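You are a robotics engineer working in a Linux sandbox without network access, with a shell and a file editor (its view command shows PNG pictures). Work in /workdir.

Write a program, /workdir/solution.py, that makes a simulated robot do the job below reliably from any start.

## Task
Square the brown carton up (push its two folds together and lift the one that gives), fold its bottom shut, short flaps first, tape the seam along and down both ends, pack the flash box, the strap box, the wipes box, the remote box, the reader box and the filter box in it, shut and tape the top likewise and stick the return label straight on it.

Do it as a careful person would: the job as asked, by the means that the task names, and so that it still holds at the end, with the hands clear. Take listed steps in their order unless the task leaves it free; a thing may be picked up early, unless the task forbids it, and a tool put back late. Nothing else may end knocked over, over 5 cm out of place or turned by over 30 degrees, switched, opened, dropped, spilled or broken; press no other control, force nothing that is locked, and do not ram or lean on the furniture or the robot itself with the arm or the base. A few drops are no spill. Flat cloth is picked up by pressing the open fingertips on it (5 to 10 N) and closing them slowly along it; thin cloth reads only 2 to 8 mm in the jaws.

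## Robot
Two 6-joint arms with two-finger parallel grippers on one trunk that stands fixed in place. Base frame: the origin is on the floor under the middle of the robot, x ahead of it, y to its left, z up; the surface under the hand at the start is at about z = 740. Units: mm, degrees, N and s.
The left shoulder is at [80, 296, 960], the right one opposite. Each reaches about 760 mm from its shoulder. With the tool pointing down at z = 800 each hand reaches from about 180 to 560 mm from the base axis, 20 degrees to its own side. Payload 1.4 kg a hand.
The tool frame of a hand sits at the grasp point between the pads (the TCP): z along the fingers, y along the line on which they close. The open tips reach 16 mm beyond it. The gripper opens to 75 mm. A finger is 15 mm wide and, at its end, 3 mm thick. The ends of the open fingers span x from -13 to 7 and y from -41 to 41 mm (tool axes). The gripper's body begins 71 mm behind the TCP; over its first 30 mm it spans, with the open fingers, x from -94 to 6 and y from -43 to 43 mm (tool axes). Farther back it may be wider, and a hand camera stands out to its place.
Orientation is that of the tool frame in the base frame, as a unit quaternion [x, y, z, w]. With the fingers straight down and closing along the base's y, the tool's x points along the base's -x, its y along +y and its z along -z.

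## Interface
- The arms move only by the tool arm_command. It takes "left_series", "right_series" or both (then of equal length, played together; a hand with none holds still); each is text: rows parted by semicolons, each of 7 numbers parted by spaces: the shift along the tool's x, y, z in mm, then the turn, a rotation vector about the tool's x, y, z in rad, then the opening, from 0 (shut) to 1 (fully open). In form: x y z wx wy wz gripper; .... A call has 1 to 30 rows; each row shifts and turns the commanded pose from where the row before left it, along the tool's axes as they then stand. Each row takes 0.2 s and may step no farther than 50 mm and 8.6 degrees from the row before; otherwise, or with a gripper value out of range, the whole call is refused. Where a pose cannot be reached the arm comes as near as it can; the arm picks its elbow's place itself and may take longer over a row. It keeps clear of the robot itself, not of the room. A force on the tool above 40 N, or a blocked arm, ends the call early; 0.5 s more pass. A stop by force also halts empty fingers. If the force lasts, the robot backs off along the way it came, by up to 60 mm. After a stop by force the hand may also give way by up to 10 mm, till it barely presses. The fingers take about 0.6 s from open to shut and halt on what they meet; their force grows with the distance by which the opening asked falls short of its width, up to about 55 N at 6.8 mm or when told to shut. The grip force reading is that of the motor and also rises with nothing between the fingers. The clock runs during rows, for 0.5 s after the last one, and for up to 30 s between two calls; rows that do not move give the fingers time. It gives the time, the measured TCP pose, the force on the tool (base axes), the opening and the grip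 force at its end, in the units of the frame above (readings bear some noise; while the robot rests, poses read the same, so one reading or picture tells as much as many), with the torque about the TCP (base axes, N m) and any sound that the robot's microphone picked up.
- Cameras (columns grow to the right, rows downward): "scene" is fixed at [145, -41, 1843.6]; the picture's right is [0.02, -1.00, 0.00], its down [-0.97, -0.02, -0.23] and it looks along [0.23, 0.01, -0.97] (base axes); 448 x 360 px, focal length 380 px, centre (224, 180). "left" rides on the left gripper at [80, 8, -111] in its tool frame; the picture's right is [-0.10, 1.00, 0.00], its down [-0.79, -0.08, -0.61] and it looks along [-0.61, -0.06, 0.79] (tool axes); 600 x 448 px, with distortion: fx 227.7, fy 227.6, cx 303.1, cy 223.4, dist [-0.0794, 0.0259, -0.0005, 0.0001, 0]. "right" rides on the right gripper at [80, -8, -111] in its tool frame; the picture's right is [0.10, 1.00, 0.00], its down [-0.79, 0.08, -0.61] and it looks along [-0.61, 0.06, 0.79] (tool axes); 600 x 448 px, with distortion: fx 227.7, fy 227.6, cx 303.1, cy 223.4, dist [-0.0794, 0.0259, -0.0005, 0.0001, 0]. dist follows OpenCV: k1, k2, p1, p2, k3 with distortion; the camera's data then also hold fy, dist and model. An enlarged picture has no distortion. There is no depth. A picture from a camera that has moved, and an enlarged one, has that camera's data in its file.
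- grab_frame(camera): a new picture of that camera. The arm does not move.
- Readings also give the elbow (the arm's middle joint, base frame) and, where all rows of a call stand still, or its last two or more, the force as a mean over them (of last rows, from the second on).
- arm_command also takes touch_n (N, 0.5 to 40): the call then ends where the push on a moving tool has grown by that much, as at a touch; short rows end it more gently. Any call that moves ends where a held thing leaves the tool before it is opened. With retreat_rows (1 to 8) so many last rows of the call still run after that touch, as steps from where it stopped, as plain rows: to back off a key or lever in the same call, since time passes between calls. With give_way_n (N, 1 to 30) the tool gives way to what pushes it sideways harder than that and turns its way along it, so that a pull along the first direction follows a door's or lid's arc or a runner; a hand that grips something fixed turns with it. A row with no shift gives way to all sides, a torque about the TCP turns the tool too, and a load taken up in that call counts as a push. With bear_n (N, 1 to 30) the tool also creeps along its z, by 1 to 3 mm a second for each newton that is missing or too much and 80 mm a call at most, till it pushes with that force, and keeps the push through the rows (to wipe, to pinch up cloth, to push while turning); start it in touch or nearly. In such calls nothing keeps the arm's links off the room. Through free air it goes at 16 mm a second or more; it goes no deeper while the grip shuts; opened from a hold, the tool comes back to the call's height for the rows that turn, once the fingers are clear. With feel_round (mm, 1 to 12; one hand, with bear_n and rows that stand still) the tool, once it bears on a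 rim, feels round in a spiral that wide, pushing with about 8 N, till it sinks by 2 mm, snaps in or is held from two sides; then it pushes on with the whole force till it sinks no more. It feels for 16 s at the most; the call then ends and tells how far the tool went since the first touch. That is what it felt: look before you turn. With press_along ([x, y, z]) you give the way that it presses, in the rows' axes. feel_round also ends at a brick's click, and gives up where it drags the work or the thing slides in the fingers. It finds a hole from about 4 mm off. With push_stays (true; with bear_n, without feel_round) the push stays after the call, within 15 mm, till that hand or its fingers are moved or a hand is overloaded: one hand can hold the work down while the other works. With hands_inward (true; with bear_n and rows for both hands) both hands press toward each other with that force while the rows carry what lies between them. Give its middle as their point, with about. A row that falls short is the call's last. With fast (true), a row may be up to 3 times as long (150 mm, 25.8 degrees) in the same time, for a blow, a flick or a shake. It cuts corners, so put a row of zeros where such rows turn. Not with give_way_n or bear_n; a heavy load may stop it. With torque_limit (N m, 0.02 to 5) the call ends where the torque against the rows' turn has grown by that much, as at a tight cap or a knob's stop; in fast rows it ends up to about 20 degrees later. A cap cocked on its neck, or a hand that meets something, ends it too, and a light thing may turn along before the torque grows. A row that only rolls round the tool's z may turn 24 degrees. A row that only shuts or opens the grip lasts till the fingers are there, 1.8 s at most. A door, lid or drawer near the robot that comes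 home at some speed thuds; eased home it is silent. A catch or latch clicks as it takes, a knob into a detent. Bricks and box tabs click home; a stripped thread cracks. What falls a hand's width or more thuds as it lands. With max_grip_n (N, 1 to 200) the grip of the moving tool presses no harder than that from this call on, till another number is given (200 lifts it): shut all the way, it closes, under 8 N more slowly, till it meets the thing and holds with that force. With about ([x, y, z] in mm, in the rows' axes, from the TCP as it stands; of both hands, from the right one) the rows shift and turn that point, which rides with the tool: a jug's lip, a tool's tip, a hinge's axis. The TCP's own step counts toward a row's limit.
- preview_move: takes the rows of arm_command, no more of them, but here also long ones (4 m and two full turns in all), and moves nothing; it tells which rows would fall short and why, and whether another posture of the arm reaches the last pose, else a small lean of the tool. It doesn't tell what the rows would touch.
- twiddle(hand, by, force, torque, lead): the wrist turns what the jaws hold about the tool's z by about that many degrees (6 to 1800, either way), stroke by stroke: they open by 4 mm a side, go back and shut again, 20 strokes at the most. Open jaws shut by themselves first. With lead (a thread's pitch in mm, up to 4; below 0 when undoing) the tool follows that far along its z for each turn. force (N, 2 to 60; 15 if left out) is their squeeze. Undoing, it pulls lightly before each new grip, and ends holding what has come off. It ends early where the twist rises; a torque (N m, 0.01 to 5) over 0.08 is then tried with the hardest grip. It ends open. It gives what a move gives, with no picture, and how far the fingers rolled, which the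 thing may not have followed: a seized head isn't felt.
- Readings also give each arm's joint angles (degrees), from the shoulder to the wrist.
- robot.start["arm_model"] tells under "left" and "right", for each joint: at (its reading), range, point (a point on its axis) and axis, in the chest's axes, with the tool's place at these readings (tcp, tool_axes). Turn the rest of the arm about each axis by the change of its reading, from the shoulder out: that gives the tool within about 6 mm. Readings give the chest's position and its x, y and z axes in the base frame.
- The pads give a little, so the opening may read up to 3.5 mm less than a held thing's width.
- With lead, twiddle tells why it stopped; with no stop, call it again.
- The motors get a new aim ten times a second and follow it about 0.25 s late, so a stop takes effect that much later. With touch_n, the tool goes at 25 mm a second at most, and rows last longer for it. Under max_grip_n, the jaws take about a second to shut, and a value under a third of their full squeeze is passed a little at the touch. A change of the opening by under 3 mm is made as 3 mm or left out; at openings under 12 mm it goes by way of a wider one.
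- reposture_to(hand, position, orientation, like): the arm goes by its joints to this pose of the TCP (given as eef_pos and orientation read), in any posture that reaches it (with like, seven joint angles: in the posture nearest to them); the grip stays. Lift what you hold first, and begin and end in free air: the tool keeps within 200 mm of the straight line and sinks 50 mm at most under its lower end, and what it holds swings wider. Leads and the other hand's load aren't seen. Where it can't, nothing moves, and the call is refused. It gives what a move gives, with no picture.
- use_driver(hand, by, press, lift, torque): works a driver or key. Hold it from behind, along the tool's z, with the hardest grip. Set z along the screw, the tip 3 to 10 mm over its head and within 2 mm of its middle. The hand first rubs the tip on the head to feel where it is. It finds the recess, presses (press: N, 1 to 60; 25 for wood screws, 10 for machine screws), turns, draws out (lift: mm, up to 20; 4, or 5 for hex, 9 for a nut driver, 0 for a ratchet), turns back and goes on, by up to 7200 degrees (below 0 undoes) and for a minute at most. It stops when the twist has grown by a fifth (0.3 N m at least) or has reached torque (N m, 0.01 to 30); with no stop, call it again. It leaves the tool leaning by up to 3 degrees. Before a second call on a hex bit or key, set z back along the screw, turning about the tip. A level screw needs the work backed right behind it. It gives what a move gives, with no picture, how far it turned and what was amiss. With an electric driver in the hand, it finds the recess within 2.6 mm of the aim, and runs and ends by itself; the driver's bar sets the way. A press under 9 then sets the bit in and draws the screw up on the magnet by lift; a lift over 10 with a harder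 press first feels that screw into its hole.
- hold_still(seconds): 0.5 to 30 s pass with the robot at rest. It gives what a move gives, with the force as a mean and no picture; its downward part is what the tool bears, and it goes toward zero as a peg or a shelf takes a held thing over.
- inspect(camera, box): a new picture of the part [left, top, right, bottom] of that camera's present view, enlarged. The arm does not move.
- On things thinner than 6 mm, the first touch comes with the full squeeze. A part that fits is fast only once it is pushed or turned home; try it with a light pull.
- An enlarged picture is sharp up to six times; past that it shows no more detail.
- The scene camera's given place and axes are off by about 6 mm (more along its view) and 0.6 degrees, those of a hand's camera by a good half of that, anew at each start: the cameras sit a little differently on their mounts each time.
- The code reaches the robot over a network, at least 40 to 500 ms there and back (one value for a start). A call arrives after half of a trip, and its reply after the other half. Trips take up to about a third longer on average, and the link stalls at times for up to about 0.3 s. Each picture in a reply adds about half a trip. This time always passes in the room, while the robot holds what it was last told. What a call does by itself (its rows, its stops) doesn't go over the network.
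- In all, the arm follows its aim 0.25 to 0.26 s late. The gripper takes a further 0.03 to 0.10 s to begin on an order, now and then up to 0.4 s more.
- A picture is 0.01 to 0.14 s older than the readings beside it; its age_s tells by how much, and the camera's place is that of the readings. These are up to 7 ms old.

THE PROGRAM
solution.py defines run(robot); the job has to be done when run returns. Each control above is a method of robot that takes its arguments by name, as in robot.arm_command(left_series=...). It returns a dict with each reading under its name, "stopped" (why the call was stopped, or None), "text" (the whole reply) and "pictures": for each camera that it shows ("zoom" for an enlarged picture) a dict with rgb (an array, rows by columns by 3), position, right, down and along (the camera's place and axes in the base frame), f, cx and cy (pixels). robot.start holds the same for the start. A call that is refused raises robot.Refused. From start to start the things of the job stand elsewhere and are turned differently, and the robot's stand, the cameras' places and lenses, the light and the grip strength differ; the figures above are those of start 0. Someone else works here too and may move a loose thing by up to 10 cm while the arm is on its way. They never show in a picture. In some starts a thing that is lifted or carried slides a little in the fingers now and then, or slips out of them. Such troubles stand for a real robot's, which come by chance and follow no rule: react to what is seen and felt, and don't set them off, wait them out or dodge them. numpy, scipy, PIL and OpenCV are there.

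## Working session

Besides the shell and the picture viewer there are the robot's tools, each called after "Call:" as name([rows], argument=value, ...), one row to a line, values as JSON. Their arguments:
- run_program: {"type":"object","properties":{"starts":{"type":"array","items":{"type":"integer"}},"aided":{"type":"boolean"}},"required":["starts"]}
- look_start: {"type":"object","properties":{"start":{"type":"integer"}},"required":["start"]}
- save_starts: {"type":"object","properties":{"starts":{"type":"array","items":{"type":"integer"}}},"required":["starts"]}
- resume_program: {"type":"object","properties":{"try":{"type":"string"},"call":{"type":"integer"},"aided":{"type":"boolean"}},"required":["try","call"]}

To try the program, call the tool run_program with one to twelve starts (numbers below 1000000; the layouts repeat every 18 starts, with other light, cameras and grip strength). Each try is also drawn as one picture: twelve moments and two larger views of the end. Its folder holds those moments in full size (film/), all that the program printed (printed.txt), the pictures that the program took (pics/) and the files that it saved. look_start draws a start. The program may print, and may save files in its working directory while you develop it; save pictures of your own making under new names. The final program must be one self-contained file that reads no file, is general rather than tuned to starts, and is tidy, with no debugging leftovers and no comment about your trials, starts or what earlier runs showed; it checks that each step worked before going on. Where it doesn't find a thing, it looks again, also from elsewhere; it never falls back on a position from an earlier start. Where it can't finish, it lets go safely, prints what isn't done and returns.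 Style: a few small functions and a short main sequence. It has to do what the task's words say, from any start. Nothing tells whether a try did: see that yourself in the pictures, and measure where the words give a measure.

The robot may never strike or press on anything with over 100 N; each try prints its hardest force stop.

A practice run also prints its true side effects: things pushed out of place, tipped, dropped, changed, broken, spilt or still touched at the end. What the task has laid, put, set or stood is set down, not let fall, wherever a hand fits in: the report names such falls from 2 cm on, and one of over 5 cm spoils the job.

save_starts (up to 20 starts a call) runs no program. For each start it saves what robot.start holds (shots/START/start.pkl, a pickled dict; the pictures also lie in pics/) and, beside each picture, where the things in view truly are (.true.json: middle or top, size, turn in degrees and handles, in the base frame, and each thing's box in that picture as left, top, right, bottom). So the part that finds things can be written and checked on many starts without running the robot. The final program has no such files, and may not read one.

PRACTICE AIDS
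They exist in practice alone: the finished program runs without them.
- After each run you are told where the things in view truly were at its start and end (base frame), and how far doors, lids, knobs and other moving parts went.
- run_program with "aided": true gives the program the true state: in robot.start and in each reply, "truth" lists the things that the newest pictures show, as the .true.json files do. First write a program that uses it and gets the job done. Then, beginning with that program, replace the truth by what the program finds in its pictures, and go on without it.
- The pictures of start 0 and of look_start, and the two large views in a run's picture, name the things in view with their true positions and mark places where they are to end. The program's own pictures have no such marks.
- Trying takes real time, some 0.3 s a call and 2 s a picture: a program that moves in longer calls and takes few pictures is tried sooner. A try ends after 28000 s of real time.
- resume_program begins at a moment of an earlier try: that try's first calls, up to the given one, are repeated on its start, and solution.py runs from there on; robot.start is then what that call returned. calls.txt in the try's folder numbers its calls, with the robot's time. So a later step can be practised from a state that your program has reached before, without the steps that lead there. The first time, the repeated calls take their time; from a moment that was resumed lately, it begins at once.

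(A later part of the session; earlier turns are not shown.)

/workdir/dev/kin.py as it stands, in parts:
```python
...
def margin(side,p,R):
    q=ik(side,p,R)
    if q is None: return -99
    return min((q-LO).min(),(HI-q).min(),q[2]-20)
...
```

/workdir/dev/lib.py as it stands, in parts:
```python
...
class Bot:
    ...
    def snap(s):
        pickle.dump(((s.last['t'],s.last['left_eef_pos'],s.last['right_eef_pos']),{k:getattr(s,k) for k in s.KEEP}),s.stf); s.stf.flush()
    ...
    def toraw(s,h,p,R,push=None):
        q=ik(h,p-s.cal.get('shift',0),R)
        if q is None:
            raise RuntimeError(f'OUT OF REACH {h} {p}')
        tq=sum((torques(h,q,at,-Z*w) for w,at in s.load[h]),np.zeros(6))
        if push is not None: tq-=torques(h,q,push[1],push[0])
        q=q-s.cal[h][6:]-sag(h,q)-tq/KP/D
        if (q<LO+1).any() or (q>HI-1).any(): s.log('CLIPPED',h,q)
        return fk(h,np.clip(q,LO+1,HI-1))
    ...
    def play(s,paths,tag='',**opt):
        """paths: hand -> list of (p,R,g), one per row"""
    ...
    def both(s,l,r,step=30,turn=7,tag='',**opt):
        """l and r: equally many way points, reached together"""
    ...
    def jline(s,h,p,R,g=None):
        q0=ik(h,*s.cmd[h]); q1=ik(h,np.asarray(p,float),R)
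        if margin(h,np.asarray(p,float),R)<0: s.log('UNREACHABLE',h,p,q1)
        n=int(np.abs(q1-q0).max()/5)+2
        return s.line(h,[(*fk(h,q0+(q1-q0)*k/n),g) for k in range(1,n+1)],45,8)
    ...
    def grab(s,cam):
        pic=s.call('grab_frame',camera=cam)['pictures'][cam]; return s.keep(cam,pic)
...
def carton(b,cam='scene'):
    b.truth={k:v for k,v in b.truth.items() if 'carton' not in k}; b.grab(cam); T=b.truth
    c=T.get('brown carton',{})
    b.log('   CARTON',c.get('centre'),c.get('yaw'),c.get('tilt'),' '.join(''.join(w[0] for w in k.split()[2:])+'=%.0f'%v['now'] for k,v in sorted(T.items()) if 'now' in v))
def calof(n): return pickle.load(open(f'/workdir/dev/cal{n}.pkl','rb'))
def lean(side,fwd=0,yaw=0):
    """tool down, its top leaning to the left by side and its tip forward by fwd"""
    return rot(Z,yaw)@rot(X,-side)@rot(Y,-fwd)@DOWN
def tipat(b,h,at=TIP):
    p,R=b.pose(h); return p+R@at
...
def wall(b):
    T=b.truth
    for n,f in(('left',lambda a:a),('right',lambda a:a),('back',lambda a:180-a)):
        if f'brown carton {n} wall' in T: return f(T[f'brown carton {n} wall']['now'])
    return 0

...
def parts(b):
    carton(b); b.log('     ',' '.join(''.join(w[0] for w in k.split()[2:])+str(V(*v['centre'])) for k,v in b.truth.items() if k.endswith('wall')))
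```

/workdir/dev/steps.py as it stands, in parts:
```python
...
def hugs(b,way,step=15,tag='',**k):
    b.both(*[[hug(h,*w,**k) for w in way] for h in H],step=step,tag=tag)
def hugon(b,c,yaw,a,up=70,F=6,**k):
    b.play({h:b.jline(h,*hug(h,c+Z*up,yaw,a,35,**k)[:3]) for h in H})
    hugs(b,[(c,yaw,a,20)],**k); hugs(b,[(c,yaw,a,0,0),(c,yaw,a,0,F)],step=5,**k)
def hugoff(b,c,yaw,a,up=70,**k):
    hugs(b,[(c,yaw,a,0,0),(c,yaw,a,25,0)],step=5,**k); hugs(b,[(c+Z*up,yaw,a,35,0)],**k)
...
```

View /workdir/pics/m.png

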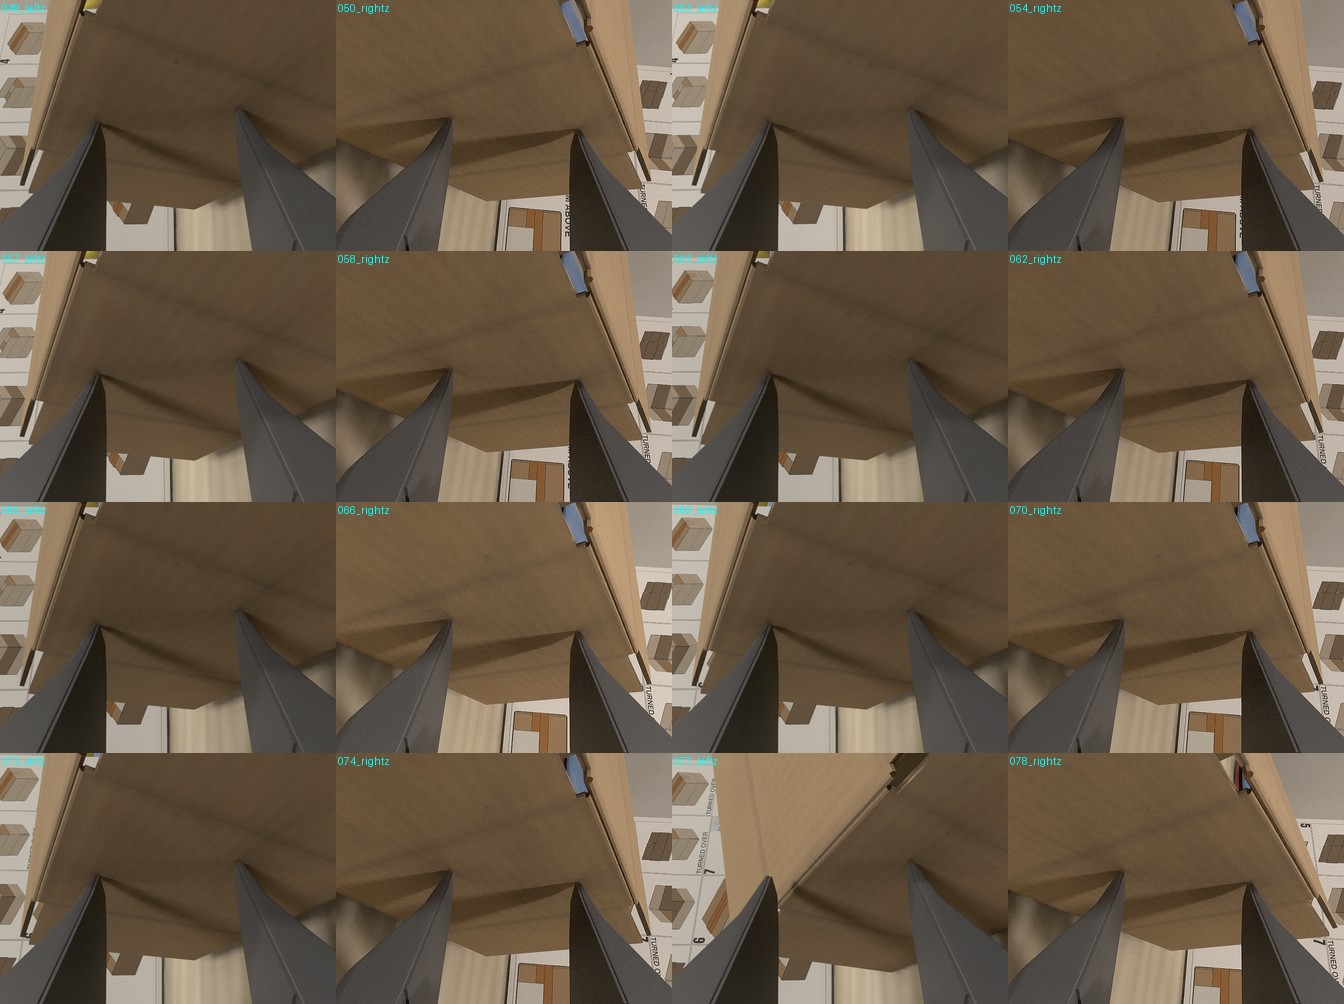

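```bash
cd /workdir/dev; cat > exp.py <<'E'
from steps import *
def run(robot):
    b=Bot(robot)
    c=V(414,-41,850)+rot(Z,4)@V(-10,0,0)
    for d in ((0,0,60),(30,0,80),(30,50,100),(0,50,60),(0,0,120),(0,0,60)):
        hugs(b,[(c+V(*d),4,55,0,6)],step=8); carton(b)
    for a in (58,62,66,60,55,50,45):
        hugs(b,[(c+Z*60,4,a,0,6)],step=5); carton(b)
        if wall(b)<80 or wall(b)>100: break
E
```

```text
(no output)
```

Call:
resume_program(try="044_start0", call=46, aided=true)

```text
start 0: the program ran to its end; ended at 86 s after 24 calls; force stops 0; side effects: rt carton right is still touched; rt carton left is still touched; picture: runs/047_start0/film.png
truly, at the start (base frame, mm): brown carton middle [400.0, 5.0, 742.0], turned -90.0 degrees; flash box middle [530.0, 314.0, 764.0], turned -90.0 degrees; brown carton inside top [355.0, 5.0, 818.0], turned -90.0 degrees; strap box middle [530.0, 224.0, 760.0], turned -90.0 degrees; wipes box middle [325.0, 314.0, 758.0], turned -90.0 degrees; remote box middle [317.0, 224.0, 757.0], turned -90.0 degrees; reader box middle [420.0, 224.0, 755.0], turned -90.0 degrees; filter box middle [425.0, 314.0, 754.0], turned -90.0 degrees; return label middle [474.0, -510.0, 815.0], turned -90.0 degrees; brown carton front bottom flap middle [311.0, 5.0, 742.0], turned to 0.0 degrees (shut 90.0, open 0.0); brown carton left bottom flap middle [315.0, 40.0, 748.0], turned to 0.0 degrees (shut 90.0, open 0.0); brown carton back bottom flap middle [311.0, -145.0, 751.0], turned to 0.0 degrees (shut 90.0, open 0.0); brown carton left wall middle [400.0, 40.0, 748.0], turned to 2.0 degrees (shut 90.0, open 0.0); brown carton back wall middle [400.0, -145.0, 751.0], turned to 178.0 degrees (shut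 90.0, open 0.0); loan tray middle [425.0, 270.0, 746.0], turned -90.0 degrees; brown carton front top flap middle [489.0, 5.0, 742.0], turned to 0.0 degrees (shut 90.0, open 0.0)
truly, at the end (base frame, mm): flash box middle [530.0, 314.0, 764.0], turned -90.0 degrees; strap box middle [530.0, 224.0, 760.0], turned -90.0 degrees; remote box middle [317.0, 224.0, 757.0], turned -90.0 degrees; reader box middle [420.0, 224.0, 755.0], turned -90.0 degrees; return label middle [474.0, -510.0, 815.0], turned -90.0 degrees; brown carton right wall middle [423.0, -142.0, 888.0], turned to 66.1 degrees (shut 90.0, open 0.0); brown carton right bottom flap middle [340.0, -159.0, 888.0], turned to -0.0 degrees (shut 90.0, open 0.0); brown carton left wall middle [381.0, 66.0, 819.0], turned to 66.1 degrees (shut 90.0, open 0.0); brown carton right top flap middle [506.0, -125.0, 887.0], turned to -0.0 degrees (shut 90.0, open 0.0); brown carton left top flap middle [464.0, 83.0, 818.0], turned to 0.0 degrees (shut 90.0, open 0.0); brown carton back wall middle [404.0, -44.0, 930.0], turned to 113.9 degrees (shut 90.0, open 0.0); brown carton left bottom flap middle [297.0, 49.0, 820.0], turned to 0.0 degrees (shut 90.0, open 0.0); brown carton back bottom flap middle [317.0, -62.0, 930.0], turned to 0.0 degrees (shut 90.0, open 0.0); brown carton back top flap middle [491.0, -27.0, 929.0], turned to 0.0 degrees (shut 90.0, open 0.0); brown carton front bottom flap middle [313.0, -49.0, 778.0], turned to 1.0 degrees (shut 90.0, open 0.0); red tape gun middle [425.0, -355.0, 769.0], turned 10.0 degrees
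truly, parts that move: brown carton front bottom flap turns from 90 (shut) to 0 (open) degrees: 0 at the start, 0 to 1 on the way, 1 at the end; brown carton left bottom flap turns from 90 (shut) to 0 (open) degrees: 0 at the start, 0 to 0 on the way, 0 at the end; brown carton back bottom flap turns from 90 (shut) to 0 (open) degrees: 0 at the start, 0 to 0 on the way, 0 at the end; brown carton left wall turns from 90 (shut) to 0 (open) degrees: 2 at the start, 2 to 89.9 on the way, 66.1 at the end; brown carton back wall turns from 90 (shut) to 0 (open) degrees: 178 at the start, 90.1 to 178 on the way, 113.9 at the end; brown carton front top flap turns from 90 (shut) to 0 (open) degrees: 0 at the start, 0 to 0 on the way, 0 at the end; brown carton right wall turns from 90 (shut) to 0 (open) degrees: 89.8 at the start, 66.1 to 89.9 on the way, 66.1 at the end; brown carton right bottom flap turns from 90 (shut) to 0 (open) degrees: -0 at the start, -0 to -0 on the way, -0 at the end
```

```bash
cd /workdir; W=120 tools/l 50
```

```text
/workdir/runs/047_start0
resumed from /workdir/runs/044_start0/state.pk 46
#47 t=65.3 l tip[400.5 74.8 899.9] e[-1. 2.5 -6.1] r[0.4 0.7 0.1] F[-0.2 7. -1.3] w60.5 q[10 28 146 -58 40 106] 
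#47 t=65.3 r tip[420. -157.9 901.4] e[2.4 -2.7 -4.6] r[-1. 0.1 -0.9] F[0.9 -6.3 -1.4] w59.8 q[-8 27 132 -16 20 74] 
 CARTON None None None bbf=0 btf=0 bw=90 fbf=0 lbf=0 ltf=0 lw=90 rbf=-0 rtf=-0 rw=90
#49 t=67.3 l tip[430.2 73.3 917.3] e[-1.3 0.9 -8.6] r[0.8 0.7 0.4] F[0.2 4.8 -1.4] w60.5 q[9 26 139 -49 40 105] 
#49 t=67.3 r tip[450.1 -158.5 922.6] e[2.5 -3.3 -3.4] r[-0.8 0.2 -0.9] F[-1.7 -4.7 -0.4] w59.8 q[-8 28 123 -10 20 76] 
 CARTON None None None bbf=0 btf=0 bw=92 lbf=0 ltf=0 lw=88 rbf=-0 rtf=-0 rw=88
#51 t=69.7 l tip[430.5 123.2 937.5] e[-1. 0.8 -8.4] r[0.7 0.9 0.4] F[0.4 7.5 -1.6] w60.5 q[0 20 139 -36 32 98] 
#51 t=69.7 r tip[450.2 -108.1 942.] e[2.6 -3. -4.] r[-0.4 0.4 -0.8] F[1.6 -8. -1.2] w59.8 q[0 25 127 -23 25 90] 
 CARTON None None None bbf=0 btf=0 bw=92 lbf=0 ltf=0 lw=88 rbf=-0 rtf=-0 rw=88
#53 t=72.1 l tip[402.6 123.9 902.9] e[1.1 1.5 -3.] r[0.8 0.2 0.2] F[-1. 7.2 0.6] w60.5 q[0 25 146 -49 32 97] 
#53 t=72.1 r tip[422.1 -108.2 904.8] e[4.5 -3.2 -1.3] r[-0.4 -0.2 -0.7] F[0.9 -7.5 0.] w59.8 q[0 28 136 -36 25 90] 
 CARTON None None None bbf=0 bw=91 lbf=0 ltf=0 lw=89 rbf=-0 rtf=-0 rw=89
#55 t=75.1 l tip[399.3 76.1 957.7] e[-2.2 3.7 -8.1] r[0.6 1.2 0.4] F[0.2 6.2 -1.3] w60.5 q[10 12 145 -41 40 105] 
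#55 t=75.1 r tip[419.7 -156.4 959.5] e[2.1 -1.2 -6.2] r[-1.2 0.7 -0.9] F[0.9 -7.3 -1.] w59.8 q[-8 17 128 -2 20 74] 
 CARTON None None None bbf=0 btf=0 bw=91 fbf=0 lbf=0 ltf=0 lw=89 rbf=-0 rtf=-0 rw=89
#57 t=77.8 l tip[402.4 75.1 901.6] e[0.7 2.6 -4.3] r[0.7 0.7 0.8] F[-0.7 7.7 -0.4] w60.5 q[10 27 146 -58 41 105] 
#57 t=77.8 r tip[420.3 -157.6 903.7] e[2.6 -2.4 -2.2] r[-1.1 0.2 -1.] F[0.9 -7. -0.1] w59.8 q[-8 27 132 -16 20 74] 
 CARTON None None None bbf=0 btf=0 bw=90 fbf=0 lbf=0 ltf=0 lw=90 rbf=-0 rtf=-0 rw=90
#59 t=79.0 l tip[402.9 75.2 901.6] e[1. 2.7 -4.7] r[0.6 0.5 0.8] F[1. 6.9 -1.1] w60.5 q[10 28 147 -62 41 104] 
#59 t=79.0 r tip[420.9 -157.2 903.4] e[3. -2. -2.8] r[-1. 0.1 -1.2] F[0. -6.4 1.4] w59.8 q[-8 27 133 -22 20 76] 
 CARTON None None None bbf=0 btf=0 bw=90 fbf=0 lbf=0 ltf=0 lw=90 rbf=-0 rtf=-0 rw=90
#61 t=80.2 l tip[402.5 75.6 902.] e[0.5 3. -4.6] r[0.6 0.8 0.9] F[0.1 7.1 -1.6] w60.5 q[10 30 148 -66 42 103] 
#61 t=80.2 r tip[419.8 -157.2 904.9] e[1.7 -2.1 -1.7] r[-1. 0.4 -0.9] F[0.3 -6.7 -0.7] w59.8 q[-8 28 135 -28 19 76] 
 CARTON None None None bbf=0 btf=0 bw=90 fbf=0 lbf=0 ltf=0 lw=90 rbf=-0 rtf=-0 rw=90
#63 t=81.6 l tip[402.8 75.4 903.1] e[0.5 2.9 -4.] r[0.4 0.7 0.8] F[-0.7 7.2 0.6] w60.5 q[10 32 148 -72 42 102] 
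#63 t=81.6 r tip[421.8 -157.2 905.7] e[3.4 -2. -1.4] r[-0.8 0.2 -1.3] F[-0.2 -6.2 0.] w59.8 q[-8 29 136 -38 18 79] 
 CARTON None None None bbf=0 btf=0 bw=90 fbf=0 lbf=0 ltf=0 lw=90 rbf=-0 rtf=-0 rw=90
#65 t=83.0 l tip[400. 75.9 897.] e[-1.9 3.3 -9.2] r[1. 1.2 0.9] F[-0.4 5.9 -2.2] w60.5 q[10 30 148 -64 42 103] 
#65 t=83.0 r tip[419.1 -156.5 901.6] e[1.3 -1.4 -4.9] r[-0.4 0.6 -0.8] F[0.8 -7.6 -2.4] w59.8 q[-8 28 134 -26 19 77] 
 CARTON None None None bbf=0 btf=0 bw=92 fbf=0 lbf=0 ltf=0 lw=88 rbf=-0 rtf=-0 rw=88
#67 t=84.4 l tip[400. 75.5 896.8] e[-1.6 2.9 -9.] r[1.2 0.9 0.7] F[-1.6 6.8 -2.3] w60.5 q[10 28 147 -58 41 105] 
#67 t=84.4 r tip[418.7 -157.1 901.1] e[1.2 -2. -4.9] r[-0.5 0.4 -0.8] F[0.7 -7.4 0.2] w59.8 q[-8 28 132 -16 19 75] 
 CARTON None None None bbf=0 btf=0 bw=91 fbf=0 lbf=0 ltf=0 lw=89 rbf=-0 rtf=-0 rw=89
#69 t=85.6 l tip[396.8 68.9 903.2] e[-4.2 -3.2 -2.5] r[0.1 -0.4 -1.1] F[-1.2 2.9 -0.7] w60.5 q[11 26 145 -53 39 107] 
#69 t=85.6 r tip[414.8 -152.2 900.3] e[-2.1 2.8 -5.2] r[-0.4 0.9 0.2] F[-0.3 -2.1 -0.7] w59.8 q[-7 27 129 -7 20 73] 
 CARTON None None None bbf=0 btf=0 bw=112 fbf=1 lbf=0 ltf=0 lw=68 rbf=-0 rtf=-0 rw=68
```

```bash
cd /workdir/dev; cat > exp.py <<'E'
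from steps import *
def run(robot):
    b=Bot(robot)
    b.go('right',(V(370,-200,980),lean(-30,20),0))
    rep=b.report; b.report=lambda t,h: b.snap()
    for a in (45,20,0,-20):
        T=b.truth['brown carton']; yaw=T['yaw']+90
        c=V(*T['centre'][:2],850)
        hugon(b,c,yaw,a,F=4,up=30); b.log('a',a,b.F('left'),b.F('right'))
        hugs(b,[(c+Z*22,yaw,a,0,4)],step=5); parts(b)
        hugs(b,[(c+Z*22,yaw,a-6,0,4)],step=5); parts(b)
        hugs(b,[(c-Z*3,yaw,a,0,4)],step=5)
        hugoff(b,c,yaw,a,30); parts(b)
E
```

```text
(no output)
```

Call:
resume_program(try="037_start0", call=35, aided=true)

```text
start 0: the program ran to its end; ended at 111 s after 45 calls; force stops 0; side effects: none; picture: runs/048_start0/film.png
truly, at the start (base frame, mm): brown carton middle [400.0, 5.0, 742.0], turned -90.0 degrees; flash box middle [530.0, 314.0, 764.0], turned -90.0 degrees; brown carton inside top [355.0, 5.0, 818.0], turned -90.0 degrees; strap box middle [530.0, 224.0, 760.0], turned -90.0 degrees; wipes box middle [325.0, 314.0, 758.0], turned -90.0 degrees; remote box middle [317.0, 224.0, 757.0], turned -90.0 degrees; reader box middle [420.0, 224.0, 755.0], turned -90.0 degrees; filter box middle [425.0, 314.0, 754.0], turned -90.0 degrees; return label middle [474.0, -510.0, 815.0], turned -90.0 degrees; brown carton front bottom flap middle [311.0, 5.0, 742.0], turned to 0.0 degrees (shut 90.0, open 0.0); brown carton left bottom flap middle [315.0, 40.0, 748.0], turned to 0.0 degrees (shut 90.0, open 0.0); brown carton back bottom flap middle [311.0, -145.0, 751.0], turned to 0.0 degrees (shut 90.0, open 0.0); brown carton left wall middle [400.0, 40.0, 748.0], turned to 2.0 degrees (shut 90.0, open 0.0); brown carton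 back wall middle [400.0, -145.0, 751.0], turned to 178.0 degrees (shut 90.0, open 0.0); loan tray middle [425.0, 270.0, 746.0], turned -90.0 degrees; brown carton front top flap middle [489.0, 5.0, 742.0], turned to 0.0 degrees (shut 90.0, open 0.0)
truly, at the end (base frame, mm): brown carton middle [410.0, -27.0, 742.0], turned -85.0 degrees; flash box middle [530.0, 314.0, 764.0], turned -90.0 degrees; strap box middle [530.0, 224.0, 760.0], turned -90.0 degrees; wipes box middle [325.0, 314.0, 758.0], turned -90.0 degrees; remote box middle [317.0, 224.0, 757.0], turned -90.0 degrees; reader box middle [420.0, 224.0, 755.0], turned -90.0 degrees; filter box middle [425.0, 314.0, 754.0], turned -90.0 degrees; return label middle [474.0, -510.0, 815.0], turned -90.0 degrees; brown carton left wall middle [402.0, 77.0, 818.0], turned to 84.0 degrees (shut 90.0, open 0.0); brown carton right wall middle [420.0, -146.0, 818.0], turned to 84.0 degrees (shut 90.0, open 0.0); brown carton right top flap middle [505.0, -139.0, 818.0], turned to -0.0 degrees (shut 90.0, open 0.0); brown carton left bottom flap middle [317.0, 70.0, 818.0], turned to 0.0 degrees (shut 90.0, open 0.0); brown carton left top flap middle [487.0, 84.0, 818.0], turned to 0.0 degrees (shut 90.0, open 0.0); brown carton right bottom flap middle [335.0, -153.0, 818.0], turned to -0.0 degrees (shut 90.0, open 0.0); brown carton back wall middle [412.0, -42.0, 895.0], turned to 96.0 degrees (shut 90.0, open 0.0); brown carton back top flap middle [500.0, -35.0, 895.0], turned to 0.0 degrees (shut 90.0, open 0.0)
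truly, parts that move: brown carton front bottom flap turns from 90 (shut) to 0 (open) degrees: 0 at the start, 0 to 0.4 on the way, 0.4 at the end; brown carton left bottom flap turns from 90 (shut) to 0 (open) degrees: 0 at the start, 0 to 0 on the way, 0 at the end; brown carton back bottom flap turns from 90 (shut) to 0 (open) degrees: 0 at the start, 0 to 0 on the way, 0 at the end; brown carton left wall turns from 90 (shut) to 0 (open) degrees: 2 at the start, 2 to 89 on the way, 84 at the end; brown carton back wall turns from 90 (shut) to 0 (open) degrees: 178 at the start, 90 to 178 on the way, 96 at the end; brown carton front top flap turns from 90 (shut) to 0 (open) degrees: 0 at the start, 0 to 0 on the way, 0 at the end; brown carton right bottom flap turns from 90 (shut) to 0 (open) degrees: -0 at the start, -0 to -0 on the way, -0 at the end; brown carton right wall turns from 90 (shut) to 0 (open) degrees: 90 at the start, 84 to 90 on the way, 84 at the end
```

```bash
cd /workdir; W=120 tools/l 50
```

```text
/workdir/runs/048_start0
CLIPPED left [9.5 32.3 128.1 -4.5 29.4 125.6]
CLIPPED left [9.5 33.1 128.6 -6.9 29.7 125.4]
CLIPPED left [9.6 34. 129.2 -9.3 30. 125.2]
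CLIPPED left [9.6 35. 129.6 -11.8 30.4 125.]
CLIPPED left [9.7 35.9 130.1 -14.2 30.7 124.8]
CLIPPED left [9.2 35.7 130.3 -13.5 31.1 124.8]
CLIPPED left [8.8 35.4 130.4 -12.9 31.5 124.8]
CLIPPED left [7.9 35.2 130.4 -11.5 31.1 123.3]
CLIPPED left [7. 35.1 130.3 -10. 30.7 121.8]
CLIPPED left [6.2 35. 130.3 -8.5 30.4 120.3]
CLIPPED left [5.3 34.9 130.1 -6.9 30. 118.7]
CLIPPED left [4.4 34.8 130. -5.3 29.7 117.1]
 CARTON [414.0, -34.0, 742.0] -83.0 0 bw=96 lbf=0 ltf=0 lw=84 rbf=-0 rtf=-0 rw=84
 lw[402. 70. 818.] rw[428. -152. 818.] bw[416. -49. 895.]
CLIPPED right [-9.3 57.8 76. 87.9 35.4 68.6]
CLIPPED right [-9.3 57.8 76. 87.9 35.4 68.6]
CLIPPED right [-9.3 57.8 76. 87.9 35.4 68.6]
CLIPPED left [3.7 38.9 119.7 20.4 25.7 117.4]
CLIPPED left [4.6 38.8 120.1 18.4 25.7 119.3]
CLIPPED left [5.4 38.7 120.4 16.5 25.8 121.2]
CLIPPED left [6.3 38.6 120.7 14.6 25.9 123.]
CLIPPED left [7.1 38.5 120.9 12.8 26. 124.9]
CLIPPED left [7.5 38.5 120.8 12.5 25.6 124.9]
CLIPPED left [8. 38.5 120.7 12.2 25.1 124.9]
a -20 [-0.9 4.3 0.1] [1.1 -5.3 -0.9]
CLIPPED left [8. 37.6 120.7 13. 25.1 124.9]
CLIPPED left [8. 36.8 120.7 13.8 25.1 124.9]
CLIPPED left [8. 36. 120.7 14.6 25.1 124.9]
CLIPPED left [8. 35.2 120.6 15.5 25.1 124.9]
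CLIPPED left [8. 34.4 120.6 16.3 25.1 124.9]
 CARTON [411.0, -28.0, 742.0] -85.0 0 bw=94 lbf=0 ltf=0 lw=86 rbf=-0 rtf=-0 rw=86
 rw[420. -145. 818.] lw[402. 78. 819.] bw[412. -39. 895.]
CLIPPED left [7.8 36.2 117.4 23.7 23.6 124.8]
 CARTON [410.0, -29.0, 742.0] -86.0 0 bw=94 lbf=0 ltf=0 lw=86 rbf=-0 rtf=-0 rw=86
 lw[402. 77. 819.] rw[419. -146. 818.] bw[411. -40. 895.]
CLIPPED left [7.8 36.7 118.1 21.2 23.9 124.8]
CLIPPED left [7.9 37.2 118.8 18.8 24.2 124.9]
CLIPPED left [7.9 37.8 119.4 16.4 24.5 124.9]
CLIPPED left [7.9 38.4 120.1 14. 24.8 124.9]
CLIPPED left [8. 39. 120.6 11.6 25.1 124.9]
CLIPPED left [7.5 38.8 120.8 12.2 25.6 124.9]
CLIPPED left [7.1 38.5 120.9 12.8 26. 124.9]
CLIPPED left [6.4 38.6 120.7 14.3 25.9 123.3]
CLIPPED left [5.7 38.7 120.5 15.9 25.8 121.8]
CLIPPED left [5. 38.7 120.2 17.5 25.7 120.2]
CLIPPED left [4.3 38.9 120. 19.1 25.7 118.6]
CLIPPED left [3.6 39. 119.7 20.7 25.7 117.]
CLIPPED right [-9.3 57.8 76. 87.9 35.4 68.6]
 CARTON [410.0, -27.0, 742.0] -85.0 0 btf=0 bw=96 lbf=0 ltf=0 lw=84 rbf=-0 rtf=-0 rw=84
 lw[402. 77. 818.] rw[420. -146. 818.] bw[412. -42. 895.]
```

```bash
cd /workdir; W=120 tools/l 500 | grep -v CLIP; sed -i "s/if (q<LO+1).any() or (q>HI-1).any(): s.log('CLIPPED',h,q)/if ((q<LO+1).any() or (q>HI-1).any()) and getattr(s,'clipn',-1)!=s.n: s.log('CLIPPED',h,q); s.clipn=s.n/" dev/lib.py
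```

```text
/workdir/runs/048_start0
resumed from /workdir/runs/037_start0/state.pk 35
#36 t=49.5 r tip[375.6 -191.5 962.9] e[-2. 0.8 -3.9] r[0.4 0.7 -0.1] F[-1.7 0.8 -1.5] w0.0 q[2 -2 115 44 62 18] 
a 45 [-0.7 6.7 2.1] [0.8 -7. 0.1]
 CARTON [414.0, -42.0, 742.0] -85.0 0 bw=91 lbf=0 ltf=0 lw=89 rbf=-0 rtf=-0 rw=89
 lw[404. 68. 819.] rw[425. -155. 819.] bw[414. -44. 895.]
 CARTON [414.0, -42.0, 742.0] -85.0 0 bw=91 lbf=0 ltf=0 lw=89 rbf=-0 rtf=-0 rw=89
 lw[404. 68. 819.] rw[424. -155. 819.] bw[414. -45. 895.]
 CARTON [415.0, -42.0, 742.0] -84.0 0 bw=91 lbf=0 ltf=0 lw=89 rbf=-0 rtf=-0 rw=89
 rw[426. -155. 819.] lw[404. 68. 819.] bw[415. -45. 895.]
a 20 [-1. 5.6 0.5] [-0.4 -4.5 -0.3]
 CARTON [414.0, -41.0, 742.0] -83.0 0 bw=92 lbf=0 ltf=0 lw=88 rbf=-0 rtf=-0 rw=88
 lw[401. 67. 819.] rw[428. -155. 819.] bw[415. -47. 895.]
 CARTON [413.0, -40.0, 742.0] -84.0 0 bw=93 lbf=0 ltf=0 lw=87 rbf=-0 rtf=-0 rw=87
 lw[401. 67. 819.] rw[426. -155. 819.] bw[414. -47. 895.]
 CARTON [415.0, -40.0, 742.0] -83.0 0 bw=93 lbf=0 ltf=0 lw=87 rbf=-0 rtf=-0 rw=87
 lw[401. 67. 819.] rw[430. -155. 818.] bw[416. -48. 895.]
a 0 [-1.1 5.2 0.4] [0.4 -5.7 -0.2]
 CARTON [414.0, -36.0, 742.0] -84.0 0 bw=94 lbf=0 ltf=0 lw=86 rbf=-0 rtf=-0 rw=86
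 lw[402. 70. 819.] rw[427. -152. 818.] bw[415. -46. 895.]
 CARTON [412.0, -36.0, 742.0] -84.0 0 bw=94 lbf=0 ltf=0 lw=86 rbf=-0 rtf=-0 rw=86
 lw[402. 70. 819.] rw[424. -153. 818.] bw[414. -47. 895.]
 CARTON [414.0, -34.0, 742.0] -83.0 0 bw=96 lbf=0 ltf=0 lw=84 rbf=-0 rtf=-0 rw=84
 lw[402. 70. 818.] rw[428. -152. 818.] bw[416. -49. 895.]
a -20 [-0.9 4.3 0.1] [1.1 -5.3 -0.9]
 CARTON [411.0, -28.0, 742.0] -85.0 0 bw=94 lbf=0 ltf=0 lw=86 rbf=-0 rtf=-0 rw=86
 rw[420. -145. 818.] lw[402. 78. 819.] bw[412. -39. 895.]
 CARTON [410.0, -29.0, 742.0] -86.0 0 bw=94 lbf=0 ltf=0 lw=86 rbf=-0 rtf=-0 rw=86
 lw[402. 77. 819.] rw[419. -146. 818.] bw[411. -40. 895.]
 CARTON [410.0, -27.0, 742.0] -85.0 0 btf=0 bw=96 lbf=0 ltf=0 lw=84 rbf=-0 rtf=-0 rw=84
 lw[402. 77. 818.] rw[420. -146. 818.] bw[412. -42. 895.]
```

```bash
cd /workdir/dev; cat > exp.py <<'E'
from steps import *
def w(h,c,yaw,a,side,roll,g,out=0,F=0):
    s=S[h]; M=rot(Z,yaw); R=M@rot(Y,-a)@rot(X,-s*side)@DOWN@rot(Z,roll*s); n=R.T@M@V(0,-s,0)
    at=V(-2+(7*np.sign(n[0]) if abs(n[0])>.1 else 0),(g*37.5+3)*np.sign(n[1]) if abs(n[1])>.1 else 0,16)
    return tip(c+M@V(0,s*(112+out),0),R,g,M@V(0,-s*F,0),at)
def run(robot):
    b=Bot(robot)
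    b.go('right',(V(370,-200,980),lean(-30,20),0))
    b.report=lambda t,h: b.snap()
    b.grab('scene')
    for side,roll,g in((48,0,0),(65,0,0),(62,90,.7),(72,90,.7),(62,45,0),(62,-45,0),(62,-90,0),(74,-90,.7)):
      for a in (50,20,-20):
        T=b.truth; l,r=[V(*T[f'brown carton {h} wall']['centre']) for h in H]; c=(l+r)/2; c[2]=862; yaw=np.arctan2(r[0]-l[0],l[1]-r[1])/D
        go=lambda *way,step=6: b.both(*[[w(h,c+Z*dz,yaw,a,side,roll,g,o,F) for dz,o,F in way] for h in H],step=step)
        if min(margin(h,*w(h,c,yaw,a,side,roll,g)[:2]) for h in H)<2: b.log(side,roll,g,a,'unreachable'); continue
        b.play({h:b.jline(h,*w(h,c+Z*20,yaw,a,side,roll,g,45)[:3]) for h in H})
        go((0,8,0),step=15); go((0,0,0),(0,0,3.5),(20,0,3.5))
        b.grab('scene'); b.log(side,roll,g,a,'lift',[T[f'brown carton {h} wall']['centre'][2]-819 for h in H],wall(b),b.F('left'),b.F('right'))
        go((-4,0,3.5),(-4,0,0),(0,12,0)); go((20,45,0),step=15); b.grab('scene')
E
```

```text
(no output)
```

Call:
resume_program(try="037_start0", call=35, aided=true)

```text
start 0: the program ran to its end; ended at 196 s after 93 calls; force stops 0; side effects: none; picture: runs/049_start0/film.png
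truly, at the start (base frame, mm): brown carton middle [400.0, 5.0, 742.0], turned -90.0 degrees; flash box middle [530.0, 314.0, 764.0], turned -90.0 degrees; brown carton inside top [355.0, 5.0, 818.0], turned -90.0 degrees; strap box middle [530.0, 224.0, 760.0], turned -90.0 degrees; wipes box middle [325.0, 314.0, 758.0], turned -90.0 degrees; remote box middle [317.0, 224.0, 757.0], turned -90.0 degrees; reader box middle [420.0, 224.0, 755.0], turned -90.0 degrees; filter box middle [425.0, 314.0, 754.0], turned -90.0 degrees; return label middle [474.0, -510.0, 815.0], turned -90.0 degrees; brown carton front bottom flap middle [311.0, 5.0, 742.0], turned to 0.0 degrees (shut 90.0, open 0.0); brown carton left bottom flap middle [315.0, 40.0, 748.0], turned to 0.0 degrees (shut 90.0, open 0.0); brown carton back bottom flap middle [311.0, -145.0, 751.0], turned to 0.0 degrees (shut 90.0, open 0.0); brown carton left wall middle [400.0, 40.0, 748.0], turned to 2.0 degrees (shut 90.0, open 0.0); brown carton back wall middle [400.0, -145.0, 751.0], turned to 178.0 degrees (shut 90.0, open 0.0); loan tray middle [425.0, 270.0, 746.0], turned -90.0 degrees; brown carton front top flap middle [489.0, 5.0, 742.0], turned to 0.0 degrees (shut 90.0, open 0.0)
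truly, at the end (base frame, mm): flash box middle [530.0, 314.0, 764.0], turned -90.0 degrees; brown carton inside top [386.0, -33.0, 818.0], turned -80.0 degrees; strap box middle [530.0, 224.0, 760.0], turned -90.0 degrees; wipes box middle [325.0, 314.0, 758.0], turned -90.0 degrees; remote box middle [317.0, 224.0, 757.0], turned -90.0 degrees; reader box middle [420.0, 224.0, 755.0], turned -90.0 degrees; filter box middle [425.0, 314.0, 754.0], turned -90.0 degrees; return label middle [474.0, -510.0, 815.0], turned -90.0 degrees; brown carton left wall middle [410.0, 84.0, 819.0], turned to 88.7 degrees (shut 90.0, open 0.0); brown carton right wall middle [450.0, -136.0, 819.0], turned to 88.7 degrees (shut 90.0, open 0.0); brown carton left top flap middle [493.0, 99.0, 819.0], turned to 0.0 degrees (shut 90.0, open 0.0); brown carton right bottom flap middle [366.0, -152.0, 818.0], turned to -0.0 degrees (shut 90.0, open 0.0); brown carton left bottom flap middle [326.0, 69.0, 819.0], turned to 0.0 degrees (shut 90.0, open 0.0); brown carton right top flap middle [533.0, -121.0, 818.0], turned to -0.0 degrees (shut 90.0, open 0.0); brown carton back wall middle [430.0, -28.0, 895.0], turned to 91.3 degrees (shut 90.0, open 0.0); loan tray middle [425.0, 270.0, 746.0], turned -90.0 degrees
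truly, parts that move: brown carton front bottom flap turns from 90 (shut) to 0 (open) degrees: 0 at the start, 0 to 0.4 on the way, 0.4 at the end; brown carton left bottom flap turns from 90 (shut) to 0 (open) degrees: 0 at the start, 0 to 0 on the way, 0 at the end; brown carton back bottom flap turns from 90 (shut) to 0 (open) degrees: 0 at the start, 0 to 0 on the way, 0 at the end; brown carton left wall turns from 90 (shut) to 0 (open) degrees: 2 at the start, 2 to 89.6 on the way, 88.7 at the end; brown carton back wall turns from 90 (shut) to 0 (open) degrees: 178 at the start, 90 to 178 on the way, 91.3 at the end; brown carton front top flap turns from 90 (shut) to 0 (open) degrees: 0 at the start, 0 to 0 on the way, 0 at the end; brown carton right bottom flap turns from 90 (shut) to 0 (open) degrees: -0 at the start, -0 to -0 on the way, -0 at the end; brown carton right wall turns from 90 (shut) to 0 (open) degrees: 90 at the start, 73.3 to 90 on the way, 88.7 at the end
```

```bash
cd /workdir; W=120 tools/l 50
```

```text
/workdir/runs/049_start0
resumed from /workdir/runs/037_start0/state.pk 35
#36 t=49.5 r tip[375.6 -191.5 962.9] e[-2. 0.8 -3.9] r[0.4 0.7 -0.1] F[-1.7 0.8 -1.5] w0.0 q[2 -2 115 44 62 18] 
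48 0 0 50 lift [0.0, 5.0] 87.6 [0. 2.2 0.] [1. -4. -0.8]
48 0 0 20 lift [0.0, 14.0] 83.5 [-2. 3.6 -0.2] [1.1 -2.9 0.2]
48 0 0 -20 unreachable
65 0 0 50 lift [10.0, 15.0] 86.6 [-0.4 5. -1.2] [1.4 -4.5 -1.7]
65 0 0 20 lift [0.0, 0.0] 87.3 [-0.3 4.8 -0.7] [0.6 -3.9 -0.9]
65 0 0 -20 unreachable
UNREACHABLE right [443.8 -219.7 881.7] [-10.3 22.2 125.7 19.3 18. -130.]
CLIPPED right [-11.2 25.1 121.8 24.7 17.5 -118.7]
CLIPPED right [-9.3 22.5 129.5 10.6 17.3 -121.3]
62 90 0.7 50 lift [0.0, 0.0] 89.6 [-1.6 2.1 -0.1] [0.1 -2.3 -0.9]
CLIPPED right [-9.5 22.6 129.2 11.5 17.3 -122.]
UNREACHABLE right [450.8 -220.8 881.6] [-7.9 33.7 97.5 61.6 26.9 -126.6]
CLIPPED right [-11.2 24. 123.2 24.2 17.7 -127.5]
CLIPPED right [-7.1 32.9 101.2 55.9 25.6 -119.6]
62 90 0.7 20 lift [0.0, 0.0] 87.9 [-0.7 3.3 -1.1] [0.7 -3.8 -0.6]
CLIPPED right [-7.3 33.1 101. 56.4 25.6 -120.1]
62 90 0.7 -20 unreachable
72 90 0.7 50 unreachable
72 90 0.7 20 unreachable
72 90 0.7 -20 unreachable
CLIPPED right [-9.2 33.2 99.8 58.4 25. -119.6]
62 45 0 50 lift [0.0, 0.0] 87.5 [0.5 3.5 0.] [1.1 -2.7 -0.3]
62 45 0 20 lift [0.0, -1.0] 85.6 [-0.4 3.4 0.6] [0.6 -3.8 -0.2]
62 45 0 -20 unreachable
62 -45 0 50 lift [0.0, -1.0] 84.6 [-0.2 4.3 0.] [2.1 -4.9 -1.2]
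62 -45 0 20 lift [-1.0, 2.0] 81.2 [-1.2 2.8 -0.2] [0.7 -3.3 -1.7]
62 -45 0 -20 unreachable
62 -90 0 50 lift [-1.0, 9.0] 80.7 [-0.8 3.1 -0.1] [0.9 -3.6 -0.4]
CLIPPED left [6.8 32.9 136.6 -30.3 35.4 117.9]
CLIPPED left [7.5 33.1 136.5 -31.1 35.9 118.8]
62 -90 0 20 lift [-1.0, 21.0] 73.3 [0.1 2.1 -0.2] [0.5 -2.1 -1.1]
CLIPPED left [9. 29.9 136.2 -29.2 35.6 119.7]
62 -90 0 -20 unreachable
74 -90 0.7 50 lift [12.0, 14.0] 88.6 [0.1 3.4 -0.4] [0.5 -4. 0.]
74 -90 0.7 20 unreachable
74 -90 0.7 -20 unreachable
```

```bash
cd /workdir/dev; cat > exp.py <<'E'
from steps import *
def run(robot):
    b=Bot(robot); h='right'
    b.go('right',(V(370,-220,980),lean(-30,20),0))
    b.report=lambda t,h: b.snap()
    P=V(420,-215,740)
    for ln,roll,g in((28,90,0),(28,90,.5),(25,0,0),(42,0,0),(28,45,0),(28,-45,0),(28,-90,0),(14,90,0),(14,0,0)):
      for az in (-50,-25,0,20):
        R=rot(Z,az)@rot(X,ln)@DOWN@rot(Z,roll); n=R.T@-Z
        at=V(-2+(7*np.sign(n[0]) if abs(n[0])>.1 else 0),(g*37.5+3)*np.sign(n[1]) if abs(n[1])>.1 else 0,16)
        if margin(h,*tip(P,R,g,None,at)[:2])<3: b.log(ln,roll,g,az,'unreachable'); continue
        b.play({h:b.jline(h,*tip(P+Z*25,R,g,None,at)[:3])})
        b.go(h,tip(P,R,g,(0,0,0),at),tip(P,R,g,(0,0,-12),at),step=6); p0=tipat(b,h,at); out=[]; M=rot(Z,az)
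        for d in (X,-X,Y,-Y):
            b.go(h,tip(P,R,g,M@d*4-Z*12,at)); out.append((tipat(b,h,at)-p0)@M@d)
        b.log(ln,roll,g,az,'n',np.round(n,2).tolist(),'z %.1f'%p0[2],V(*out))
        b.go(h,tip(P,R,g,(0,0,0),at),tip(P+Z*25,R,g,None,at))
E
```

```text
(no output)
```

Call:
resume_program(try="037_start0", call=35)

```text
start 0: the program ran to its end; ended at 432 s after 226 calls; force stops 2, the hardest at 40 N; side effects: rt gun was pushed out of place; picture: runs/050_start0/film.png
truly, at the start (base frame, mm): brown carton middle [400.0, 5.0, 742.0], turned -90.0 degrees; flash box middle [530.0, 314.0, 764.0], turned -90.0 degrees; brown carton inside top [355.0, 5.0, 818.0], turned -90.0 degrees; strap box middle [530.0, 224.0, 760.0], turned -90.0 degrees; wipes box middle [325.0, 314.0, 758.0], turned -90.0 degrees; remote box middle [317.0, 224.0, 757.0], turned -90.0 degrees; reader box middle [420.0, 224.0, 755.0], turned -90.0 degrees; filter box middle [425.0, 314.0, 754.0], turned -90.0 degrees; return label middle [474.0, -510.0, 815.0], turned -90.0 degrees; brown carton front bottom flap middle [311.0, 5.0, 742.0], turned to 0.0 degrees (shut 90.0, open 0.0); brown carton left bottom flap middle [315.0, 40.0, 748.0], turned to 0.0 degrees (shut 90.0, open 0.0); brown carton back bottom flap middle [311.0, -145.0, 751.0], turned to 0.0 degrees (shut 90.0, open 0.0); brown carton left wall middle [400.0, 40.0, 748.0], turned to 2.0 degrees (shut 90.0, open 0.0); brown carton back wall middle [400.0, -145.0, 751.0], turned to 178.0 degrees (shut 90.0, open 0.0); loan tray middle [425.0, 270.0, 746.0], turned -90.0 degrees; brown carton front top flap middle [489.0, 5.0, 742.0], turned to 0.0 degrees (shut 90.0, open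 0.0)
truly, at the end (base frame, mm): brown carton middle [404.0, -39.0, 742.0], turned -90.0 degrees; flash box middle [530.0, 314.0, 764.0], turned -90.0 degrees; brown carton inside top [360.0, -38.0, 818.0], turned -90.0 degrees; strap box middle [530.0, 224.0, 760.0], turned -90.0 degrees; wipes box middle [325.0, 314.0, 758.0], turned -90.0 degrees; remote box middle [317.0, 224.0, 757.0], turned -90.0 degrees; reader box middle [420.0, 224.0, 755.0], turned -90.0 degrees; filter box middle [425.0, 314.0, 754.0], turned -90.0 degrees; return label middle [474.0, -510.0, 815.0], turned -90.0 degrees; brown carton right wall middle [404.0, -152.0, 819.0], turned to 88.8 degrees (shut 90.0, open 0.0); brown carton right top flap middle [488.0, -153.0, 818.0], turned to -0.0 degrees (shut 90.0, open 0.0); brown carton right bottom flap middle [319.0, -151.0, 818.0], turned to -0.0 degrees (shut 90.0, open 0.0); red tape gun middle [466.0, -395.0, 769.0], turned 7.0 degrees; loan tray middle [425.0, 270.0, 746.0], turned -90.0 degrees; brown carton front bottom flap middle [316.0, -38.0, 742.0], turned to 0.7 degrees (shut 90.0, open 0.0); brown carton back wall middle [404.0, -41.0, 895.0], turned to 91.2 degrees (shut 90.0, open 0.0)
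truly, parts that move: brown carton front bottom flap turns from 90 (shut) to 0 (open) degrees: 0 at the start, 0 to 1.6 on the way, 0.7 at the end; brown carton left bottom flap turns from 90 (shut) to 0 (open) degrees: 0 at the start, 0 to 0 on the way, 0 at the end; brown carton back bottom flap turns from 90 (shut) to 0 (open) degrees: 0 at the start, 0 to 0 on the way, 0 at the end; brown carton left wall turns from 90 (shut) to 0 (open) degrees: 2 at the start, 2 to 2 on the way, 2 at the end; brown carton back wall turns from 90 (shut) to 0 (open) degrees: 178 at the start, 89.1 to 178 on the way, 91.2 at the end; brown carton front top flap turns from 90 (shut) to 0 (open) degrees: 0 at the start, 0 to 0.5 on the way, 0.5 at the end; brown carton right bottom flap turns from 90 (shut) to 0 (open) degrees: -0 at the start, -0 to -0 on the way, -0 at the end; brown carton right wall turns from 90 (shut) to 0 (open) degrees: 90 at the start, 87 to 91.6 on the way, 88.8 at the end
```

```bash
cd /workdir; W=120 tools/l 50
```

```text
/workdir/runs/050_start0
28 90 0 -50 unreachable
CLIPPED right [-4.9 30.6 129.2 9.1 63. 117.3]
CLIPPED right [-4.9 31.6 129.3 8. 63. 117.3]
CLIPPED right [-5.2 38.3 130.2 5.3 71.1 117.7]
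CLIPPED right [-5.1 38.4 130.4 6.1 70.9 117.6]
CLIPPED right [-4.1 38.3 130.3 5.9 67.3 117.3]
CLIPPED right [-4.6 38.5 130.6 7.1 69.3 117.3]
28 90 0 -25 n [-0.47, -0.0, 0.88] z 742.8 [12.5 -6.3 -0.9 6.9]
CLIPPED right [-5.6 38.2 130.8 8.3 71.3 117.3]
28 90 0 0 n [-0.47, -0.0, 0.88] z 740.4 [5.2 -1.2 2.4 2.5]
28 90 0 20 n [-0.47, -0.0, 0.88] z 739.5 [1.5 2.5 3.7 1.2]
28 90 0.5 -50 unreachable
CLIPPED right [-4.9 30.6 129.2 9.1 63. 117.3]
CLIPPED right [-4.9 31.6 129.3 8. 63. 117.3]
CLIPPED right [-5.2 38.3 130.2 5.3 71.1 117.7]
CLIPPED right [-5.1 38.4 130.4 6.1 70.9 117.6]
CLIPPED right [-4.1 38.3 130.3 5.9 67.3 117.3]
CLIPPED right [-4.6 38.5 130.6 7.1 69.3 117.3]
28 90 0.5 -25 n [-0.47, -0.0, 0.88] z 740.2 [1.9 5.5 2.3 1.7]
CLIPPED right [-5.6 38.2 130.8 8.3 71.3 117.3]
28 90 0.5 0 n [-0.47, -0.0, 0.88] z 739.9 [2. 2.8 2.9 1.1]
28 90 0.5 20 n [-0.47, -0.0, 0.88] z 739.3 [1.5 2.7 1.1 3.1]
25 0 0 -50 n [0.0, -0.42, 0.91] z 740.7 [3.1 2.5 1.1 3.2]
25 0 0 -25 n [0.0, -0.42, 0.91] z 740.7 [2.5 2.4 1.6 2.1]
25 0 0 0 n [0.0, -0.42, 0.91] z 740.6 [1.3 3.2 2.9 2.]
25 0 0 20 n [0.0, -0.42, 0.91] z 740.1 [1.3 1.7 3. 2.5]
42 0 0 -50 n [0.0, -0.67, 0.74] z 740.1 [3.1 2.4 1.1 2.9]
42 0 0 -25 n [0.0, -0.67, 0.74] z 739.8 [2.6 2.4 0.9 2.1]
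42 0 0 0 n [0.0, -0.67, 0.74] z 739.3 [1.7 2.1 2.3 1.9]
42 0 0 20 n [0.0, -0.67, 0.74] z 738.5 [0.9 2.1 1.7 2.7]
28 45 0 -50 n [-0.33, -0.33, 0.88] z 739.8 [3.2 2.4 1.8 2.7]
28 45 0 -25 n [-0.33, -0.33, 0.88] z 739.9 [1.8 5.2 2.1 1.8]
28 45 0 0 n [-0.33, -0.33, 0.88] z 739.6 [1.1 2.7 1.8 2.6]
28 45 0 20 n [-0.33, -0.33, 0.88] z 739.3 [1.6 2.4 3.1 1.5]
28 -45 0 -50 n [0.33, -0.33, 0.88] z 741.5 [1.1 4.9 2.4 2.7]
28 -45 0 -25 n [0.33, -0.33, 0.88] z 741.3 [1.8 3.6 2.3 2.4]
28 -45 0 0 n [0.33, -0.33, 0.88] z 741.6 [1.5 3. 2.5 2.6]
28 -45 0 20 n [0.33, -0.33, 0.88] z 741.1 [1.8 2.6 2.9 2.8]
28 -90 0 -50 n [0.47, -0.0, 0.88] z 742.8 [3. 3. 1.6 3.5]
28 -90 0 -25 n [0.47, -0.0, 0.88] z 742.8 [1.8 4.1 2.6 2.8]
28 -90 0 0 n [0.47, -0.0, 0.88] z 742.2 [2. 4.5 2. 3.4]
28 -90 0 20 n [0.47, -0.0, 0.88] z 742.3 [1.5 3.4 4.1 1.8]
14 90 0 -50 unreachable
14 90 0 -25 unreachable
14 90 0 0 n [-0.24, -0.0, 0.97] z 749.5 [10.3 16. 10.5 7.4]
14 90 0 20 n [-0.24, -0.0, 0.97] z 744.4 [1. 2.9 -3.8 8.]
14 0 0 -50 n [0.0, -0.24, 0.97] z 744.2 [4.9 0.4 -1.3 6.4]
14 0 0 -25 n [0.0, -0.24, 0.97] z 741.1 [2.3 2.9 2.8 2.6]
14 0 0 0 n [0.0, -0.24, 0.97] z 741.1 [1.4 3.4 3.9 1.8]
14 0 0 20 n [0.0, -0.24, 0.97] z 740.9 [2. 3. 3.5 2.1]
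```

```bash
cd /workdir/dev; cat > exp.py <<'E'
from steps import *
def run(robot):
    b=Bot(robot,calof(0)); h='right'
    b.go('left',(V(300,350,1020),None,0))
    b.report=lambda t,h: b.snap()
    P=V(400,-90,752.5)
    for ln,roll,g in((28,-90,0),(42,0,0),(25,0,0),(28,45,0),(28,-45,0),(12,-90,0),(12,0,0),(35,-90,0),(28,90,0)):
      out=[]
      for az in (-60,-40,-20,0,20,40):
        R=rot(Z,az)@rot(X,ln)@DOWN@rot(Z,roll); n=R.T@-Z
        at=V(-2+(7*np.sign(n[0]) if abs(n[0])>.1 else 0),(g*37.5+3)*np.sign(n[1]) if abs(n[1])>.1 else 0,16)
        if margin(h,*tip(P,R,g,None,at)[:2])<6: out.append(-1); continue
        b.play({h:b.jline(h,*tip(P+Z*30,R,g,None,at)[:3])}); d=rot(Z,az)@X
        b.go(h,tip(P,R,g,(0,0,0),at),tip(P,R,g,(0,0,-10),at),tip(P,R,g,d*3-Z*10,at),step=10); p0=tipat(b,h,at)
        b.go(h,tip(P,R,g,-d*3-Z*10,at)); out.append((p0-tipat(b,h,at))@d)
        b.go(h,tip(P,R,g,(0,0,0),at),tip(P+Z*30,R,g,None,at))
      b.log(ln,roll,g,'n',np.round(n,2).tolist(),'z %.1f'%p0[2],V(*out))
E
```

```text
(no output)
```

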